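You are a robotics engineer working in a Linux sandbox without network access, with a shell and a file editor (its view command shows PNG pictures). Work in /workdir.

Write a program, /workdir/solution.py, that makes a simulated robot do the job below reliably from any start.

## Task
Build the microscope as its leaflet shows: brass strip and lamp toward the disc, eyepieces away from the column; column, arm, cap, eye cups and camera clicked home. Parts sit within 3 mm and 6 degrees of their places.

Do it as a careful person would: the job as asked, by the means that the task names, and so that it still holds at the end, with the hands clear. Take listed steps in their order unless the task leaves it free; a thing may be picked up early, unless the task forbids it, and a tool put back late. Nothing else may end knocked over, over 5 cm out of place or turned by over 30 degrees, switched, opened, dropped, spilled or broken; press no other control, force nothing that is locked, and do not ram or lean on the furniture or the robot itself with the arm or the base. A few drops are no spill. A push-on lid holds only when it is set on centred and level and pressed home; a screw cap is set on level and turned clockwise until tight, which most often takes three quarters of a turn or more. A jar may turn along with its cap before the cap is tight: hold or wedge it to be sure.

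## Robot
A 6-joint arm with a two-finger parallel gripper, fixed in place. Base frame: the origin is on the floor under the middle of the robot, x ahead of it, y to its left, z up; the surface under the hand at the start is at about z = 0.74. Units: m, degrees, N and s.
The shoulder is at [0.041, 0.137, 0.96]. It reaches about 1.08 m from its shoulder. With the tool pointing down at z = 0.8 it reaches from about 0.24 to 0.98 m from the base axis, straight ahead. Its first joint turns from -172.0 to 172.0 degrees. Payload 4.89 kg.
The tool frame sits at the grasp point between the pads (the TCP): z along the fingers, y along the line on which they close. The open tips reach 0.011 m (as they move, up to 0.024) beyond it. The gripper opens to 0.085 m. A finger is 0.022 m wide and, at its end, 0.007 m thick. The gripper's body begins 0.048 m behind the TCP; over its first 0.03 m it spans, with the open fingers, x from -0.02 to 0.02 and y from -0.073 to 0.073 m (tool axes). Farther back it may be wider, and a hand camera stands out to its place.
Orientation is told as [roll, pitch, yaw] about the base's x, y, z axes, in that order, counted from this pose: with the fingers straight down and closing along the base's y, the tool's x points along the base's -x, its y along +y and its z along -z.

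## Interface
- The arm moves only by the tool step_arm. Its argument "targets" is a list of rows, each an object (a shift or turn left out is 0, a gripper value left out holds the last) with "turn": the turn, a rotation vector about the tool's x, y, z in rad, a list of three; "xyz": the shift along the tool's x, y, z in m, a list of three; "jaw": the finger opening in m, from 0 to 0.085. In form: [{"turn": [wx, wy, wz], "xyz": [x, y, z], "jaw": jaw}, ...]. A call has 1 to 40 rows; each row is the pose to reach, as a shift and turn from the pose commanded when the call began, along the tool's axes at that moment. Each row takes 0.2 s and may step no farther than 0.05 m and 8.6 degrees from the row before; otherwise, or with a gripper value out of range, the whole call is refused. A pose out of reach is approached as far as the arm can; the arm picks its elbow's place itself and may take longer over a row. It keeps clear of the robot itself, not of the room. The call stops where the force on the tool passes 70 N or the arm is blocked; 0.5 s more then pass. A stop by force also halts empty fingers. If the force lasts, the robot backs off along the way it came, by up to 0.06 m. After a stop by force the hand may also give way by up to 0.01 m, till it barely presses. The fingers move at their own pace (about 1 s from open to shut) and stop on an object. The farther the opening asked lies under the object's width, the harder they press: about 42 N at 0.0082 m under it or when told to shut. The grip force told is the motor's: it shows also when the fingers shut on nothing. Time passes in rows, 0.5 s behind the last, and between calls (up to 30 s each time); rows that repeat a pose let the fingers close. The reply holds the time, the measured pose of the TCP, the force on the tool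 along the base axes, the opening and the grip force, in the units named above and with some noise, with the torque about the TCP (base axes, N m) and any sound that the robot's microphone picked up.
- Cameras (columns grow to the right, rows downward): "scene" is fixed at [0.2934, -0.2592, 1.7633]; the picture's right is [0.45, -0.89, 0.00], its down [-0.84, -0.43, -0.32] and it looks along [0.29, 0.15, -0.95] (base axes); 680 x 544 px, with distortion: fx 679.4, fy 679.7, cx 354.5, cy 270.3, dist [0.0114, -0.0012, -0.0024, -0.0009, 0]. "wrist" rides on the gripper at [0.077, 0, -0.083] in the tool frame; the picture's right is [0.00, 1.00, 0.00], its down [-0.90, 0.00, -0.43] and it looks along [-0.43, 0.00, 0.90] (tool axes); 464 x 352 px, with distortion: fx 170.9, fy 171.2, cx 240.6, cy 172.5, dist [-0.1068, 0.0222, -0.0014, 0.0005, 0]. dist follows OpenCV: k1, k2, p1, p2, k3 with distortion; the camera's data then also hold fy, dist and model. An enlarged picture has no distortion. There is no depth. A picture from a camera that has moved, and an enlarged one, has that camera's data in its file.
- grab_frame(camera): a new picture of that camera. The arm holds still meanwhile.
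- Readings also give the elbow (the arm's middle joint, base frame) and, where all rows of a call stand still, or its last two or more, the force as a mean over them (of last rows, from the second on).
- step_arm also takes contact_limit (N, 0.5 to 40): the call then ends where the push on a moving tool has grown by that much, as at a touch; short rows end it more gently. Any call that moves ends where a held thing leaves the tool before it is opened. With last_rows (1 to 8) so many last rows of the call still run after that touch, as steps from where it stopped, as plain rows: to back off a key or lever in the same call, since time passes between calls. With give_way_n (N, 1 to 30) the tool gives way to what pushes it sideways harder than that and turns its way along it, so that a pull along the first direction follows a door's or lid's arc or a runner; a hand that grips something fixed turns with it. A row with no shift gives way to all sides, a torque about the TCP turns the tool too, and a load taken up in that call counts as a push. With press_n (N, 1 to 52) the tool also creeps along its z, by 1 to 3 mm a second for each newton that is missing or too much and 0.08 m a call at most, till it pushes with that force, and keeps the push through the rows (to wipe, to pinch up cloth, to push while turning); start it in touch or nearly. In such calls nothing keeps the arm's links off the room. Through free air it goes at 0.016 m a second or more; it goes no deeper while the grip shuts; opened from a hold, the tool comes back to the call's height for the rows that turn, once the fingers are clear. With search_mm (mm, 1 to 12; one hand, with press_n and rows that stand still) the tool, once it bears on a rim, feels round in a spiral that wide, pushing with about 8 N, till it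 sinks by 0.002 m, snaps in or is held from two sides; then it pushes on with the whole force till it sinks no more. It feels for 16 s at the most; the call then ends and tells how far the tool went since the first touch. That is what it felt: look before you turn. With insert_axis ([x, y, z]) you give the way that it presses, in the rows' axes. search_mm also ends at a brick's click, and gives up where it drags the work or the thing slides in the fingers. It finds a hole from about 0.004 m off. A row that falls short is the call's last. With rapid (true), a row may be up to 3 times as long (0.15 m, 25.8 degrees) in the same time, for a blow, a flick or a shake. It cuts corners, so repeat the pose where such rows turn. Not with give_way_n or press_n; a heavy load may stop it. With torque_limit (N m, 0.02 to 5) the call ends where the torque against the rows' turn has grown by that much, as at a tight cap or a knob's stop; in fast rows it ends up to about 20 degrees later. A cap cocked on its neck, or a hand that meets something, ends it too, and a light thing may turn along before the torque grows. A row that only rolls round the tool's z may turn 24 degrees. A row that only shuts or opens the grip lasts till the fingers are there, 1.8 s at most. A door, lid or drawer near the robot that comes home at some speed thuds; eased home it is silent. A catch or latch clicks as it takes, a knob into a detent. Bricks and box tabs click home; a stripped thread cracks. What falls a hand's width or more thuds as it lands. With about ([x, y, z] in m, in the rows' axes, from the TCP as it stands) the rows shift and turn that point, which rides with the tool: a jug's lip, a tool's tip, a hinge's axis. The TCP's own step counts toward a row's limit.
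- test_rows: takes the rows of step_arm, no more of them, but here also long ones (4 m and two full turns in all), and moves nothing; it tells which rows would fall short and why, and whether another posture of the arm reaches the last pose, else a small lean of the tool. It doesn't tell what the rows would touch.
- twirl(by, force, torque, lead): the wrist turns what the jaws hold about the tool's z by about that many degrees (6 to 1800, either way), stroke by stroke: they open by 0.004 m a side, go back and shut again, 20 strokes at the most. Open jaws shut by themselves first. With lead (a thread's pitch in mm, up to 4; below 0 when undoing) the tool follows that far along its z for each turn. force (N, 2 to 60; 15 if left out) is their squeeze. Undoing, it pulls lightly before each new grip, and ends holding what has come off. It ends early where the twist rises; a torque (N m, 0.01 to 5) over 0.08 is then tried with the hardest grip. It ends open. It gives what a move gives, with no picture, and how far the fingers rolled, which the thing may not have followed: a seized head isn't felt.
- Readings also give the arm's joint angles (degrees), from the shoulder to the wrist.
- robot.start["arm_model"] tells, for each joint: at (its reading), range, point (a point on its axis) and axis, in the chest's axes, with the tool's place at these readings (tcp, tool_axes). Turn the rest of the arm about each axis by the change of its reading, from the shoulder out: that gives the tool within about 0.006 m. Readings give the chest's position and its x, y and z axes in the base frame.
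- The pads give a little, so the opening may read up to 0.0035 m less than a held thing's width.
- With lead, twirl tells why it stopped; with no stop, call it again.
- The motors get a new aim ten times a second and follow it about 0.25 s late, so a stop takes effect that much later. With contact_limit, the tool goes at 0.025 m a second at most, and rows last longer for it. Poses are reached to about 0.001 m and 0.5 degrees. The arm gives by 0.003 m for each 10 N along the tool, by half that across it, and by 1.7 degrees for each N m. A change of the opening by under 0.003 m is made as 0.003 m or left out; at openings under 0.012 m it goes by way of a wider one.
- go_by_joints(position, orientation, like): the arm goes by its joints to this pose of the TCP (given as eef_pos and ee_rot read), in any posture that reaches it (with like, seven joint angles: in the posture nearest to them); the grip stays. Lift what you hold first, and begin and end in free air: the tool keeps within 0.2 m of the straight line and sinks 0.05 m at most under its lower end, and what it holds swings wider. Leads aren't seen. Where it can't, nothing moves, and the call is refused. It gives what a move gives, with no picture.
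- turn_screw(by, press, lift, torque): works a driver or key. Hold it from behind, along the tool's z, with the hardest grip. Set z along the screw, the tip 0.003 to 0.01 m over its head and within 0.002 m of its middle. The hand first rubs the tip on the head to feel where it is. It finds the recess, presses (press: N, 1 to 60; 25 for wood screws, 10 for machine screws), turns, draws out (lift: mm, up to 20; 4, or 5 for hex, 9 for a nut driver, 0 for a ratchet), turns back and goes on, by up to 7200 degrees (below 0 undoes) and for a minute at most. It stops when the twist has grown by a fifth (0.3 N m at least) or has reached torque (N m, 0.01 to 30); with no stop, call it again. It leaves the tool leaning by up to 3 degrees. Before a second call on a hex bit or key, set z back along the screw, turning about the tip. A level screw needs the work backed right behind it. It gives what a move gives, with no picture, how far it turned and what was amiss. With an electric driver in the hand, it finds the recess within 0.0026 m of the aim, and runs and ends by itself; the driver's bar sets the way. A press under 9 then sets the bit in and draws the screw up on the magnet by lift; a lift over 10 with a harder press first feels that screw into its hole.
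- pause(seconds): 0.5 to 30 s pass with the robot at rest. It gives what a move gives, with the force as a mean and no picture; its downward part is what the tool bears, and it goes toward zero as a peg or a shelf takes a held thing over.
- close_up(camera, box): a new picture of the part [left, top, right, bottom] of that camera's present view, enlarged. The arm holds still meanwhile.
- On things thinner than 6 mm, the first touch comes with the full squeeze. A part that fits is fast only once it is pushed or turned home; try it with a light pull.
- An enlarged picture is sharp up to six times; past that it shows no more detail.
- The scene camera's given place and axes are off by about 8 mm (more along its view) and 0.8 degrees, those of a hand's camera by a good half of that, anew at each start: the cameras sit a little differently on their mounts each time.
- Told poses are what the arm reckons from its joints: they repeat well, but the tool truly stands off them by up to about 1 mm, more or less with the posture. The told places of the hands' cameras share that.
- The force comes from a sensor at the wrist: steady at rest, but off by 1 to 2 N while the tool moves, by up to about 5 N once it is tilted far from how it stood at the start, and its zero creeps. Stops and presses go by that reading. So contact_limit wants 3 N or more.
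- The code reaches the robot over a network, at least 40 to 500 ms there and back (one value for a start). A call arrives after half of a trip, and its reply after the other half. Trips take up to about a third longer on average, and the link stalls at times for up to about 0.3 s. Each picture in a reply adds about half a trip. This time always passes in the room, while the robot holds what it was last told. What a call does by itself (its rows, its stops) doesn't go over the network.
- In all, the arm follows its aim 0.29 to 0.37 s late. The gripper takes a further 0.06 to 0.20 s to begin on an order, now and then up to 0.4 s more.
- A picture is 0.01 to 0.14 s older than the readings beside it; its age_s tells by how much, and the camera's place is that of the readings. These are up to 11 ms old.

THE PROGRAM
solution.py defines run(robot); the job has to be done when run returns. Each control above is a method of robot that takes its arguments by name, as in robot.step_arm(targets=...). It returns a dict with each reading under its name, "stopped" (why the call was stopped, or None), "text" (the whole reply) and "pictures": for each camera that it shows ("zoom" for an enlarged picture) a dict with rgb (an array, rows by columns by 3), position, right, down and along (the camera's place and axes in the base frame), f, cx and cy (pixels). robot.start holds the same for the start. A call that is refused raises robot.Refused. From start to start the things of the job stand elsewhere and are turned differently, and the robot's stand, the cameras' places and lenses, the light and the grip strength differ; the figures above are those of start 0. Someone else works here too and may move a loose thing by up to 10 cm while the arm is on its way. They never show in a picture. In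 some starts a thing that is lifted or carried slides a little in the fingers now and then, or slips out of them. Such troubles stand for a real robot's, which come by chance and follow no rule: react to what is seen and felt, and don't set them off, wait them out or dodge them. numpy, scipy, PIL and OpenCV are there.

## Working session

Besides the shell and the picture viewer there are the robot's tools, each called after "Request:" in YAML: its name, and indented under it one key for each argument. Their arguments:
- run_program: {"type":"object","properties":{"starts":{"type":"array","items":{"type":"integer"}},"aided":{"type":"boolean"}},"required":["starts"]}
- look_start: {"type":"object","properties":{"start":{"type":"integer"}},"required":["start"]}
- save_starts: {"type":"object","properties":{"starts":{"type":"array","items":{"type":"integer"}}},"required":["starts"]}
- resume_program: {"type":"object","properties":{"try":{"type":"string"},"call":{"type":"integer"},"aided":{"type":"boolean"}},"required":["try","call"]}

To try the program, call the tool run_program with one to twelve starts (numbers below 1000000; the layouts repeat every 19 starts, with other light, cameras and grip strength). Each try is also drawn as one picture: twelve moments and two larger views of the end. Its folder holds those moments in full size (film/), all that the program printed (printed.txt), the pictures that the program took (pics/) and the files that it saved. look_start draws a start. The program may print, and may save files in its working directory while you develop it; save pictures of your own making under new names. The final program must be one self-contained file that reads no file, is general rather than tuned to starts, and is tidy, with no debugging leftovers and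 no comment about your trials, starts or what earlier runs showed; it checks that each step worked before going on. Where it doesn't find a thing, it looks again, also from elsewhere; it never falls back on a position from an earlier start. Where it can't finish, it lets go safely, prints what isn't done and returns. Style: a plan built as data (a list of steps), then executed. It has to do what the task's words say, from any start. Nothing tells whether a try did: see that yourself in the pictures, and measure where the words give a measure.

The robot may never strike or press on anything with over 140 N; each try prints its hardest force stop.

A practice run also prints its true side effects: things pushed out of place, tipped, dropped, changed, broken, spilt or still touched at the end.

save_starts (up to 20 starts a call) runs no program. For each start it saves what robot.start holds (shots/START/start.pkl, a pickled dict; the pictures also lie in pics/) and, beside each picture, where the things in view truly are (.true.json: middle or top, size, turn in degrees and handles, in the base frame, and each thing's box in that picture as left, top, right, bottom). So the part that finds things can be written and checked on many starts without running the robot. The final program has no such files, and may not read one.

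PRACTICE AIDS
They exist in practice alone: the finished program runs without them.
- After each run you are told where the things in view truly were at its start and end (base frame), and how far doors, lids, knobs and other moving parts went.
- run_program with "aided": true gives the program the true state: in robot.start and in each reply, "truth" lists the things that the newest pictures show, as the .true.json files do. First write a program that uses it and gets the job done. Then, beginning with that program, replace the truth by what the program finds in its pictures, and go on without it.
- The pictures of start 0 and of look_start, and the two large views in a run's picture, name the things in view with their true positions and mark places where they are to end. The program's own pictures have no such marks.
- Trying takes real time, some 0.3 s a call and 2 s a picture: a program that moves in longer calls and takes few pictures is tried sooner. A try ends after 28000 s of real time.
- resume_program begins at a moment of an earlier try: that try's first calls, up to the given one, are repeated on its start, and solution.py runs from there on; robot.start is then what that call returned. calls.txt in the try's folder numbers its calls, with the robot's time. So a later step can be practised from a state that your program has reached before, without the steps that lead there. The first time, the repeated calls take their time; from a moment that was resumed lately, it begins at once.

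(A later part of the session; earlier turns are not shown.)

```bash
cd /workdir && cat src/70_job.py
```

```text
# ---------------------------------------------------------------------------
# The plan
# ---------------------------------------------------------------------------

@dataclass(frozen=True)
class Step:
    """One part to build in: its pose on the foot, the part that takes it, how far the two overlap (mm),
    and the push that clicks it home (N)."""
    name: str
    kind: Kind
    home: np.ndarray
    onto: str
    overlap: float
    push: float = 0.0

    @property
    def entered(self):
        """How far short of its seat the part is once it is past the rim; a catch holds it off by some mm."""
        return max(self.overlap - 2.5, self.overlap / 2, 5.0 if self.push else 0.0) * MM


@dataclass(frozen=True)
class Squaring:
    """Turning a built-in part that swivels in its seat back in line with the foot."""
    name: str
    part: str


HEAD_HOME = at(0, -20, 133)
EYEPIECE_HOMES = [HEAD_HOME @ mouth @ at(z=-20) for mouth in EYE_TUBES]
PLAN = [
    Step("stage disc", DISC, at(0, -20, 16), "foot", 3),
    Step("lamp", LAMP, at(64, -20, 16), "foot", 14),
    Step("column", COLUMN, at(0, 75, 16), "foot", 34, push=32),
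    Step("sleeve", SLEEVE, at(0, 75, 50), "column", 156),
    Step("focus arm", ARM, at(0, 75, 95), "column", 111, push=32),
    Step("column cap", CAP, at(0, 75, 198), "column", 8, push=25),
    Step("zoom body", ZOOM, at(0, -20, 77.5), "focus arm", 42),
    Step("head", HEAD, HEAD_HOME, "zoom body", 14),
    Step("left eyepiece", EYEPIECE, EYEPIECE_HOMES[0], "head", 20),
    Step("right eyepiece", EYEPIECE, EYEPIECE_HOMES[1], "head", 20),
    Step("left eye cup", CUP, EYEPIECE_HOMES[0] @ at(z=38), "left eyepiece", 4, push=21),
    Step("right eye cup", CUP, EYEPIECE_HOMES[1] @ at(z=38), "right eyepiece", 4, push=21),
    Squaring("head in line", "head"),
    Step("camera adapter", ADAPTER, HEAD_HOME @ at(0, 12, 49), "head", 14),
    Step("camera", CAMERA, HEAD_HOME @ at(0, 12, 85), "camera adapter", 5, push=25),
    Squaring("head still in line", "head"),
]
ATTEMPTS = 8
SQUEEZE = 0.012


# ---------------------------------------------------------------------------
# Carrying it out
# ---------------------------------------------------------------------------

class Mishap(Exception):
    """Something went wrong that a new attempt may mend."""


class Misplaced(Mishap):
    """Things are not where they were last seen."""


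def slip_spread():
    """How far a part may have slid and turned between the pads, in the tool's axes."""
    return np.r_[np.array([5, 1, 5]) * MM, np.radians([2, 10, 4])]


def levelled(kind, place, due, pivot):
    """The pose, turned about a point till its z is that of the due pose; for a round part, its x too."""
    rotation = swing(place[:3, 2], due[:3, 2]) if kind.sides else due[:3, :3] @ place[:3, :3].T
    return pose(pivot, rotation) @ pose(-pivot) @ place


class Job:
    def __init__(self, robot):
        self.arm = Arm(robot)
        self.camera = HandCamera(self.arm)
        self.scene = Scene()
        self.built = {"foot": self.scene.foot}
        self.held = None
        self.grasp = None
        self.clicks_before = 0
        self.failed_picks = []

    # Moving and looking

    def carried(self, tool):
        return [(self.held.shape, tool @ inverse(self.grasp.tool))] if self.held else []

    def planner(self, thing, with_clutter=True):
        return Planner(self.arm.kinematics, self.scene, thing, with_clutter, self.failed_picks)

    def moving_points(self, jaw=None):
        """Points all over the hand and what it holds, in the tool frame."""
        held = [apply(place, shape.skin) for shape, place in self.carried(pose())]
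        return np.concatenate([hand_points(round(max(self.arm.jaw, jaw or 0) / MM)), *held])

    def travel(self, target, jaw=None):
        arm = self.arm
        solids = self.scene.solids() + self.scene.clutter if self.scene.board is not None else []
        way = find_way(arm.kinematics, Obstacles(solids), arm.aim, target, self.moving_points(jaw))
        if not arm.follow(way or [target], jaw):
            self.check_hold()
            raise Misplaced("the arm was stopped on its way")
        log('  travel top', round(max([p[2, 3] for p in way] + [0]), 3), 'miss', show(target, self.arm.tool))  #DEV
        arm.sync()
        if np.linalg.norm((arm.tool - target)[:3, 3]) > 0.004:
            arm.slide(target)
            arm.sync()
        self.check_hold()

    def look(self, points, least_zoom=1.0):
        view = self.camera.look(points, least_zoom)
        view.hand += self.carried(view.tool)
        return view

    def viewpoint(self, point, yaw, pitch, distance):
        """The tool pose from which the camera sees the point clear of the fingers."""
        turned = turn(Z, yaw) @ turn(Y, pitch) @ TOOL_DOWN
        sight = self.camera.mount[:3, 3] + distance * unit(self.camera.mount[:3, 2] + (0.12, 0, 0.05))
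        return pose(point - apply(turned, sight)) @ turned

    def survey(self, second=False):
        """Views of the whole board from four places; a second survey takes other places."""
        board, views = self.scene.board, []
        hang = max([apply(place, shape.points)[:, 2].max() for shape, place in self.carried(pose())] + [0.02])
        ahead, pitch = (-0.04, -12) if second else (0.07, 0)
        stations = (-0.4, -0.15, 0.15, 0.4) if second else (-0.3, -0.1, 0.1, 0.3)
        for x in stations[::-1 if apply(inverse(board), self.arm.aim[:3, 3])[0] > 0 else 1]:
            self.travel(pose((*apply(board, (x, ahead, 0))[:2], 1.06 + hang)) @ turn(Y, pitch) @ TOOL_DOWN,
                        None if self.held else OPEN)
            views.append(self.look(apply(board, [(x + dx, y, 0) for dx in (-0.27, 0, 0.27) for y in (-0.22, 0.28)]), 2.4))
        return views

    # Getting to know the table

    def explore(self):
        scene = self.scene
        self.find_board()
        for second in (False, True):
            views = self.survey(second)
            scene.foot.place = scene.find_foot(views, calibrate=True)
            if scene.foot.place is not None:
                break
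        else:
            raise Mishap("the foot is not to be seen")
        self.calibrate(views)
        scene.fit_board(views)
        self.find_leaflet(views)
        column = next(thing for thing in scene.things if thing.kind is COLUMN)
        self.find_parts(views, {column: [scene.board @ COLUMN_HOLDER @ turn(Z, 90 * k) for k in range(4)]})

    def find_board(self):
        self.travel(moved(self.arm.aim, (1.2 - self.arm.aim[2, 3]) * Z), OPEN)
        views = []
        for y in (-0.05, 0.3, -0.4):
            self.travel(shift(0.55, y, 1.2) @ TOOL_DOWN)
            views.append(self.look(apply(shift(0.58, y, TABLE), grid(0.36, 0.72, 0.03).reshape(-1, 3))))
            self.scene.board = find_board(views)
            if self.scene.board is not None:
                return
        raise Mishap("the work board is not to be seen")

    def calibrate(self, views):
        """Corrects the camera's mount from views of the foot all round."""
        foot, views = self.scene.foot, list(views)
        for yaw, pitch, distance in ((90, -20, 0.33), (0, 0, 0.3), (-90, -20, 0.33)):
            self.travel(self.viewpoint(foot.middle, yaw, pitch, distance))
            views.append(self.look(apply(foot.place, foot.shape.points), 3.0))
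        foot.place = fit(FOOT.shape, foot.place, spread(5, 0.3, 0.02, 3), views, blurs=(5, 3, 2, 1, 0.5, 0, 0),
                         count=400, calibrate=True)
        log('  mount', show(self.camera.told_mount, self.camera.mount, axes=self.camera.told_mount), np.array([support(FOOT.shape, foot.place, [v]) for v in views]))  #DEV
        for v in views[-3:]: snap('calib', v, [(FOOT.shape, foot.place)])  #DEV

    def find_leaflet(self, views):
        scene = self.scene
        for x in (0.05, -0.15, 0.25):
            self.travel(pose((*apply(scene.board, (x, -0.02, 0))[:2], 1.16)) @ turn(Y, -28) @ TOOL_DOWN)
            space = [(x + dx, y, z) for dx in (-0.36, 0, 0.36) for y, z in ((0.13, 0), (0.33, 0.29))]
            view = self.look(apply(scene.board, space))
            found = scene.find_leaflet(view, views)
            snap('leaflet', view, scene.leaflet)  #DEV
            if found:
                return

    def find_parts(self, views, hints):
        """Finds all loose parts in the views of a survey, and surveys from elsewhere if one is missing."""
        scene = self.scene
        loose = [thing for thing in scene.things if thing.home is None and thing is not self.held]
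        for thing in loose:
            thing.place, thing.doubtful = None, False
        scene.find_clutter(views)
        scene.find(loose, views, hints)
        if any(thing.place is None or thing.doubtful for thing in loose):
            views = views + self.survey(second=True)
            for thing in (t for t in loose if t.doubtful):
                hints[thing], thing.place = [], None
            scene.find(loose, views, hints)
        scene.find_clutter(views)
        for v in views: snap('survey', v, scene.solids() + scene.clutter)  #DEV

    def find_foot_again(self, views):
        scene, foot = self.scene, self.scene.foot
        others = [(t.shape, t.place) for t in self.built.values() if t is not foot]
        quality, place = refit(FOOT.shape, foot.place, views, others, spread(1, 0.1, 0.02, 0.5), spread(6, 0.1, 0.02, 5))
        if quality < 0.55:
            place = scene.find_foot(views, calibrate=False)
        if place is not None:
            scene.carry_along(foot, place)

    def look_round(self, step):
        """Finds the foot and the loose parts anew."""
        scene, views = self.scene, self.survey()
        self.find_foot_again(views)
        hints = {thing: [] if thing.place is None else [thing.place] for thing in scene.things}
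        for thing in (t for t in scene.things if t.kind is step.kind and t.place is None):
            hints[thing].append(self.seat(step))
        self.find_parts(views, hints)

    # Taking a part

    def seat(self, step, onto_place=None):
        onto = self.built[step.onto]
        return (onto.place if onto_place is None else onto_place) @ inverse(onto.home) @ step.home

    def goals(self, step):
        seat = self.seat(step)
        return [Goal(seat @ twin, seat[:3, 2], step.overlap * MM) for twin in step.kind.twins()]

    def nearest_goal(self, step, place):
        return max(self.goals(step), key=lambda goal: np.trace(inverse(goal.place) @ place))

    def misfit(self, step, place):
        """How far a pose is from the seat: (mm sideways, mm short, degrees tilted, degrees turned)."""
        seat = self.seat(step)
        off = max((inverse(seat) @ place @ twin for twin in step.kind.twins()), key=np.trace)
        x, y, z = (apply(off, step.kind.shape.middle) - step.kind.shape.middle) / MM
        return np.hypot(x, y), z, angle_between(off[:3, 2], Z), abs(heading(off)) if step.kind.sides else 0.0

    def seated(self, step, place):
        sideways, short, tilted, turned = self.misfit(step, place)
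        if step.push:
            return self.clicked and max(sideways, abs(short)) < 6
        return max(sideways, abs(short)) < 3 and tilted < 6 and turned < 4

    def started(self, step, place):
        """Whether a part in that pose is already partly in its seat."""
        sideways, short, tilted, _ = self.misfit(step, place)
        return sideways < 4 and short < step.overlap - 1 and tilted < 8

    def loose(self, step):
        return [t for t in self.scene.things if t.kind is step.kind and t.home is None and t.place is not None]

    def choose(self, step):
        """The loose part for a step and how to take it: straight to its seat if that can be done."""
        things = self.loose(step)
        if not things:
            raise Misplaced(f"no {step.kind.name} is to be seen")
        goals = self.goals(step)
        for thing in things:
            if self.started(step, thing.place):
                return self.planner(thing).best([self.nearest_goal(step, thing.place)]), True
        for with_clutter, direct in itertools.product((True, False), repeat=2):
            planners = [self.planner(thing, with_clutter) for thing in things]
            choice = min((p.best(goals) if direct else p.detour(goals) for p in planners), key=lambda c: c.cost)
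            if choice.grasp:
                return choice, direct
        raise Misplaced(f"the {step.kind.name} cannot be reached")

    def fetch(self, step):
        """Takes the part for a step in a grasp that suits its seat."""
        for _ in range(3):
            choice, direct = self.choose(step)
            if choice.grasp is None:
                break
            started = self.started(step, choice.thing.place)
            log(f'  plan {choice.cost:.2f} direct {direct} started {started} grasp', choice.grasp.tool[:3, 3] * 1000, choice.grasp.tool[:3, 2], round(choice.grasp.width, 4), 'pick', (choice.thing.place @ choice.grasp.tool)[:3, 2], 'put', (choice.goal.place @ choice.grasp.tool)[:3, 2], (choice.goal.place @ choice.grasp.tool)[:3, 0])  #DEV
            self.take(choice.thing, choice.grasp)
            if started:
                return
            self.lift()
            if direct:
                return
            self.set_down(choice.goal)
        raise Misplaced(f"no grasp on the {step.kind.name} suits its seat")

    def sight(self, thing, views, leeway):
        """Adds a view of a thing from close by and corrects its pose, which may be off by `leeway`."""
        before = thing.middle
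        views.append(self.look(apply(thing.place, thing.shape.points)))
        usual = spread(1.5, 0.4, 0.2, 2) if thing.place[2, 2] > 0.99995 else spread(1.2, 0.8, 2, 2)
        quality, place = refit(thing.shape, thing.place, views, self.scene.solids(thing), usual, spread(5, 1.5, 3, 10))
        snap('sight ' + thing.kind.name, views[-1], [(thing.shape, place)])  #DEV
        if quality < 0.48:
            self.scene.mirages.append((thing.kind, before))
            raise Misplaced(f"the {thing.kind.name} is no longer where it was")
        thing.place = place
        if np.linalg.norm(thing.middle - before) > leeway:
            raise Mishap(f"the {thing.kind.name} has shifted")

    def take(self, thing, grasp):
        arm, name, views = self.arm, thing.kind.name, []
        self.failed_picks.append(thing.place @ grasp.tool)
        self.travel(backed(thing.place @ grasp.tool, HOVER), grasp.opening)
        self.sight(thing, views, 6 * MM)
        tool = thing.place @ grasp.tool
        arm.slide(backed(tool, 0.045))
        arm.sync(tool[:3, 2])
        way_in = [backed(tool, back * MM) for back in (40, 35, 30, 25, 20, 16, 12, 9, 6, 3, 0, 0)]
        try:
            if not arm.follow(way_in, contact_limit=6):
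                raise Misplaced(f"something is in the way of the {name}")
            self.sight(thing, views, 3 * MM)
            arm.set_jaw(max(grasp.width - SQUEEZE, 0))
            log(f'  shut width {arm.jaw * 1000:.1f} of {grasp.width * 1000:.1f} force {arm.reading["finger_force"]}', arm.force, 'miss', show(tool, arm.tool))  #DEV
< truncated lines 320-342 >
... more points in the picture, and corrects the grasp."""
        self.check_hold()
        shape, others = self.held.shape, self.scene.solids()
        view = self.camera.look(np.array([*apply(self.arm.tool @ inverse(self.grasp.tool), shape.points), *also]), 3.0)
        quality, place = refit(shape, view.tool @ inverse(self.grasp.tool), [view], others, usual, slip_spread(), view.tool)
        snap('grip ' + self.held.kind.name, view, [(shape, place)])  #DEV
        if quality < 0.4:
            self.grasp.cost = np.inf
            raise Mishap(f"the {self.held.kind.name} is not in the fingers as it should be")
        self.grasp.tool = inverse(place) @ view.tool
        view.hand += self.carried(view.tool)
        return view

    def let_go(self):
        """Opens the fingers and backs off; returns the thing that was held."""
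        arm, thing = self.arm, self.held
        thing.place, self.held = arm.tool @ inverse(self.grasp.tool), None
        arm.set_jaw(self.grasp.release)
        arm.sync()
        arm.slide(backed(arm.aim, 0.05), 0.012)
        return thing

    def set_down(self, goal=None):
        """Lays the held thing down on the board, standing if that can be done."""
        arm, planner = self.arm, self.planner(self.held)
        as_held = pose(rotation=(arm.tool @ inverse(self.grasp.tool))[:3, :3])
        in_hand = Grasp(self.grasp.tool, self.grasp.width, 0.0)
        for rest in (pose(), *self.held.kind.rests, as_held):
            goal = goal or planner.best(planner.resting_goals(rest), in_hand).goal
        goal = goal or planner.resting_goals(as_held)[0]
        self.travel(moved(goal.place @ self.grasp.tool, 0.04 * Z))
        if arm.advance(-0.03 * Z, 0.004, contact_limit=4):
            arm.advance(-0.025 * Z, 0.0015, contact_limit=4)
        self.let_go()

    # Building it in

    def measure(self, step, goal, views):
        """Looks at the held part and its seat together; returns the goal as it then seems to lie."""
        onto = self.built[step.onto]
        skin = apply(onto.place, onto.shape.skin)
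        near = skin[np.linalg.norm(skin - goal.mouth, axis=1) < 0.06]
        views.append(self.check_grip(spread(0.4, 0.25, 0.5, 0.8), near))
        quality, place = refit(onto.shape, onto.place, views, self.scene.solids(onto), spread(1, 0.4, 0.25, 0.7),
                               spread(5, 1, 0.5, 5), onto.place)
        snap('seat ' + step.name, views[-1], [(onto.shape, place)])  #DEV
        if quality < 0.4:
            raise Misplaced(f"the {step.onto} is not where it was")
        change = levelled(onto.kind, place, onto.place, goal.mouth) @ inverse(onto.place)
        return Goal(change @ goal.place, goal.out, goal.way), change

    def vantage(self, goal):
        """A tool pose over the goal, set back as far as it takes to see its mouth past the held part."""
        over = moved(goal.place @ self.grasp.tool, (goal.way + 0.04) * goal.out)
        back = unit(np.cross(goal.out, np.cross(goal.out, over[:3, 0])))
        obstacles, tool = Obstacles(self.scene.solids()), over
        for distance in np.arange(0.01, 0.07, 0.01):
            to_part = self.grasp.tool @ inverse(tool)
            hidden = self.held.shape.hides(apply(to_part @ tool, self.camera.mount[:3, 3]), apply(to_part, [goal.mouth]))
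            farther = moved(over, distance * back)
            if not hidden[0] or obstacles.clearance(apply(farther, self.moving_points())).min() < 0.008:
                break
            tool = farther
        return tool

    def line_up(self, step):
        """Brings the held part just over its seat; returns its goal."""
        arm, views = self.arm, []
        due = self.planner(self.held, with_clutter=False).best(self.goals(step), self.grasp).goal
        if due is None:
            self.grasp.cost = np.inf
            raise Mishap(f"the grasp on the {step.kind.name} does not suit its seat")
        self.travel(self.vantage(due))
        goal, _ = self.measure(step, due, views)
        for _ in range(3):
            arm.slide(moved(goal.place @ self.grasp.tool, (goal.way + 0.014) * goal.out), 0.01)
            arm.sync(goal.out)
            goal, change = self.measure(step, due, views)
            if np.linalg.norm(np.cross((goal.place @ self.grasp.tool - arm.tool)[:3, 3], goal.out)) < 0.003:
                break
        self.scene.carry_along(self.built[step.onto], change @ self.built[step.onto].place)
        arm.slide(moved(goal.place @ self.grasp.tool, (goal.way + 0.008) * goal.out))
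        arm.sync(goal.out)
        return goal

    def short_of(self, goal):
        """How far the held part still has to go."""
        middle = self.held.shape.middle
        return (apply(self.arm.tool @ inverse(self.grasp.tool), middle) - apply(goal.place, middle)) @ goal.out

    def enter(self, goal, entered):
        """Lowers the held part into the mouth of its seat, feeling for it if it catches on the rim."""
        arm, tool = self.arm, goal.place @ self.grasp.tool
        marks = goal.way + np.arange(6, -6.1, -1.5) * MM
        if not arm.follow([moved(tool, mark * goal.out) for mark in marks], contact_limit=5):
            self.check_hold()
            self.report('caught', goal)  #DEV
            if self.short_of(goal) > entered:
                arm.press(-goal.out, 10, rows=3, search_mm=3)
                self.report('search', goal)  #DEV
                arm.ease(-goal.out)

    def push_home(self, step, goal):
        """Lowers the held part onto its seat and presses it as hard as it takes."""
        arm = self.arm
        for _ in range(4):
            if self.short_of(goal) > 0.008:
                arm.advance((0.005 - self.short_of(goal)) * goal.out, 0.004, contact_limit=10)
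                self.check_hold()
                self.report('slide', goal)  #DEV
        arm.advance(-(np.clip(self.short_of(goal), 0, 0.008) + 0.004) * goal.out, 0.0012, contact_limit=5)
        self.report('bottom', goal)  #DEV
        if step.push:
            for force in (step.push, step.push + 8, step.push + 16):
                if (force == step.push or not self.clicked) and self.short_of(goal) < step.entered:
                    arm.press(-goal.out, force)
                    self.report('press', goal)  #DEV
        elif self.short_of(goal) > 0.0015:
            arm.press(-goal.out, 12)
            self.report('press', goal)  #DEV
        arm.ease(-goal.out)

    def report(self, tag, goal): log(f'  {tag}: left {self.short_of(goal) * 1000:.1f} of {goal.way * 1000:.0f}', show(goal.place @ self.grasp.tool, self.arm.tool, axes=goal.place), 'F', self.arm.force @ goal.place[:3, :3], f'w {self.arm.jaw * 1000:.1f}')  #DEV

    def withdraw(self, goal):
        self.arm.advance(max(goal.way + 0.02 - self.short_of(goal), 0.01) * goal.out, 0.005)
        self.arm.sync()

    def build_in(self, step):
        arm = self.arm
        place = arm.tool @ inverse(self.grasp.tool)
        goal, started = self.nearest_goal(step, place), self.started(step, place)
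        if started and not step.push:
            self.withdraw(goal)
        if not (started and step.push):
            goal = self.line_up(step)
            self.clicks_before = arm.clicks
            self.report('over', goal)  #DEV
            self.enter(goal, step.entered)
        self.push_home(step, goal)
        try:
            if not self.went_home(step, goal):
                raise Mishap(f"the {step.kind.name} did not go home")
        except Mishap:
            if self.held:
                self.withdraw(goal)
            raise
        self.confirm(step, self.let_go())

    @property
    def clicked(self):
        return self.arm.clicks > self.clicks_before

    def went_home(self, step, goal):
        if step.push:
            self.report('checked', goal)  #DEV
            return self.clicked
        self.check_grip(spread(0.5, 0.5, 0.5, 0.8))
        self.report('checked', goal)  #DEV
        return self.short_of(goal) < 0.0025

    def confirm(self, step, thing):
        """Looks whether a part that has been let go sits in its place, and notes it as built in.
        For a part that has clicked home but cannot be made out, the click is proof enough."""
        left_at = thing.place
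        for yaw in (None, 0, 70):
            if yaw is not None:
                self.review(yaw)
            seat, others = self.seat(step), self.scene.solids(thing)
            views = [self.look(apply(seat, thing.shape.points), 2.5)]
            guess = levelled(step.kind, self.nearest_goal(step, left_at).place, seat, apply(seat, thing.shape.middle))
            rated = [refit(thing.shape, guess, views, others, usual, wide, seat) for usual, wide in (
                (spread(0.7, 0.4, 0.2, 1.0), spread(3, 1, 0.3, 4)), (spread(1.5, 3, 0.5, 1.0), spread(3, 5, 4, 5)))]
            quality, thing.place = rated[rated[0][0] < 0.87 * rated[1][0]]
            snap('done ' + step.name, views[0], [(thing.shape, thing.place)])  #DEV
            log('  misfit', np.array([quality, *self.misfit(step, thing.place)]), 'in foot frame', show(self.scene.foot.place @ step.home, thing.place, axes=self.scene.foot.place))  #DEV
            if quality > UNSEEN and self.seated(step, thing.place):
                return self.note_built(step, thing)
        if step.push:
            thing.place = guess
            return self.note_built(step, thing)
        if quality <= UNSEEN:
            thing.place = None
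            raise Misplaced(f"the {step.kind.name} is not to be seen in its place")
        raise Mishap(f"the {step.kind.name} does not sit right")

    def note_built(self, step, thing):
        thing.place = levelled(step.kind, thing.place, self.seat(step), thing.middle)
        thing.home, thing.base, self.built[step.name] = step.home, self.built[step.onto], thing

    def do(self, step):
        """Carries out a step; after a mishap it looks round, takes the part anew where needed, and goes on."""
        unsure, tries_in_hand, self.clicks_before, self.failed_picks = False, 0, self.arm.clicks, []
        for _ in range(ATTEMPTS):
            try:
                if unsure:
                    self.look_round(step)
                if self.held and (tries_in_hand >= 2 or self.grasp.cost == np.inf):
                    self.set_down()
                if not self.held:
                    for thing in self.loose(step):
                        if self.seated(step, thing.place):
                            return self.note_built(step, thing)
                    tries_in_hand = 0
                    self.fetch(step)
                tries_in_hand += 1
                return self.build_in(step)
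            except Mishap as mishap:
                print(f"{step.name}: {mishap}")
                log('MISHAP', mishap)  #DEV
                unsure = isinstance(mishap, Misplaced)
        raise Mishap(f"the {step.name} could not be built in")

    # Checking and squaring what is built

    def review(self, yaw=0):
        """Looks at the whole microscope from above and corrects the poses of its foot and its head."""
        scene, foot, head = self.scene, self.scene.foot, self.built.get("head")
        self.travel(self.viewpoint(apply(foot.place, (0, -0.02, 0.17)), yaw, 0, 0.27), OPEN)
        views = [self.look(np.concatenate([apply(t.place, t.shape.points) for t in self.built.values()]), 3.0)]
        quality, place = refit(FOOT.shape, foot.place, views, scene.solids(foot), spread(1, 0.1, 0.02, 0.5),
                               spread(6, 0.1, 0.02, 5))
        if quality < 0.45:
            raise Misplaced("the foot is not where it was")
        scene.carry_along(foot, place)
        if head:
            last, rated = head.place, []
            for angle in (0, -10, 10, -20, 20, -35, 35):
                scene.carry_along(head, last @ turn(Z, angle))
                others = scene.solids(head)
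                place = fit(HEAD.shape, head.place, spread(3, 0.5, 0.2, 6), views, others, (3, 2, 1, 0.5, 0, 0), count=320)
                rated.append((support(HEAD.shape, place, views, others), place))
            quality, place = max(rated, key=lambda pair: pair[0])
            scene.carry_along(head, place if quality > 0.4 else last)
            log('  swivel', np.array([q for q, _ in rated]), 'in foot frame', show(foot.place @ head.home, head.place, axes=foot.place))  #DEV
            snap('swivel', views[0], [(head.shape, head.place), (foot.shape, foot.place)])  #DEV
            if quality <= 0.4:
                raise Misplaced("the head is not where it was")

    def swivel(self, thing, angle):
        """Turns a built-in part in its seat; tells whether there was a grasp for that."""
        arm, grasp = self.arm, self.planner(thing, with_clutter=False).hold_in_place()
        if grasp is None:
            return False
        log('  plan swivel', grasp.tool[:3, 3] * 1000, grasp.tool[:3, 2], grasp.width)  #DEV
        self.take(thing, grasp)
        place = arm.tool @ inverse(self.grasp.tool)
        turned = place @ turn(Z, angle) @ inverse(place) @ arm.aim
        arm.follow(straight(arm.aim, turned, degrees=1.5) + [turned] * 2)
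        self.let_go()
        thing.place = place
        self.scene.carry_along(thing, place @ turn(Z, angle))
        return True

    def square(self, squaring):
        """Tells whether the part is in line with the foot in the end."""
        thing, self.failed_picks, angle = self.built[squaring.part], [], np.inf
        for leeway in (1.3, 2.0, 3.0, 4.0, np.inf):
            try:
                self.review()
                angle = heading(inverse(self.scene.foot.place @ thing.home) @ thing.place)
                if abs(angle) < leeway or not self.swivel(thing, -angle):
                    break
            except Mishap as mishap:
                print(f"{squaring.name}: {mishap}")
                log('MISHAP', mishap)  #DEV
                self.find_foot_again(self.survey())
        return abs(angle) < 5

    def finish(self):
        """Puts down what is still held and takes the hand clear."""
        if self.held:
            try:
                self.set_down()
            except Mishap as mishap:
                print(mishap)
        self.arm.advance(max(1.1 - self.arm.aim[2, 3], 0.03) * Z)


def run(robot):
    job, done = Job(robot), []
    try:
        job.explore()
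        for step in PLAN:
            log('STEP', step.name, round(_time.process_time()))  #DEV
            if isinstance(step, Step):
                job.do(step)
            elif not job.square(step):
                continue
            done.append(step)
    except (Mishap, robot.Refused) as trouble:
        print(f"Stopped: {trouble}")
    job.finish()
    missing = [step.name for step in PLAN if not any(step is other for other in done)]
    print("Not done: " + ", ".join(missing) if missing else "The microscope is built.")
```

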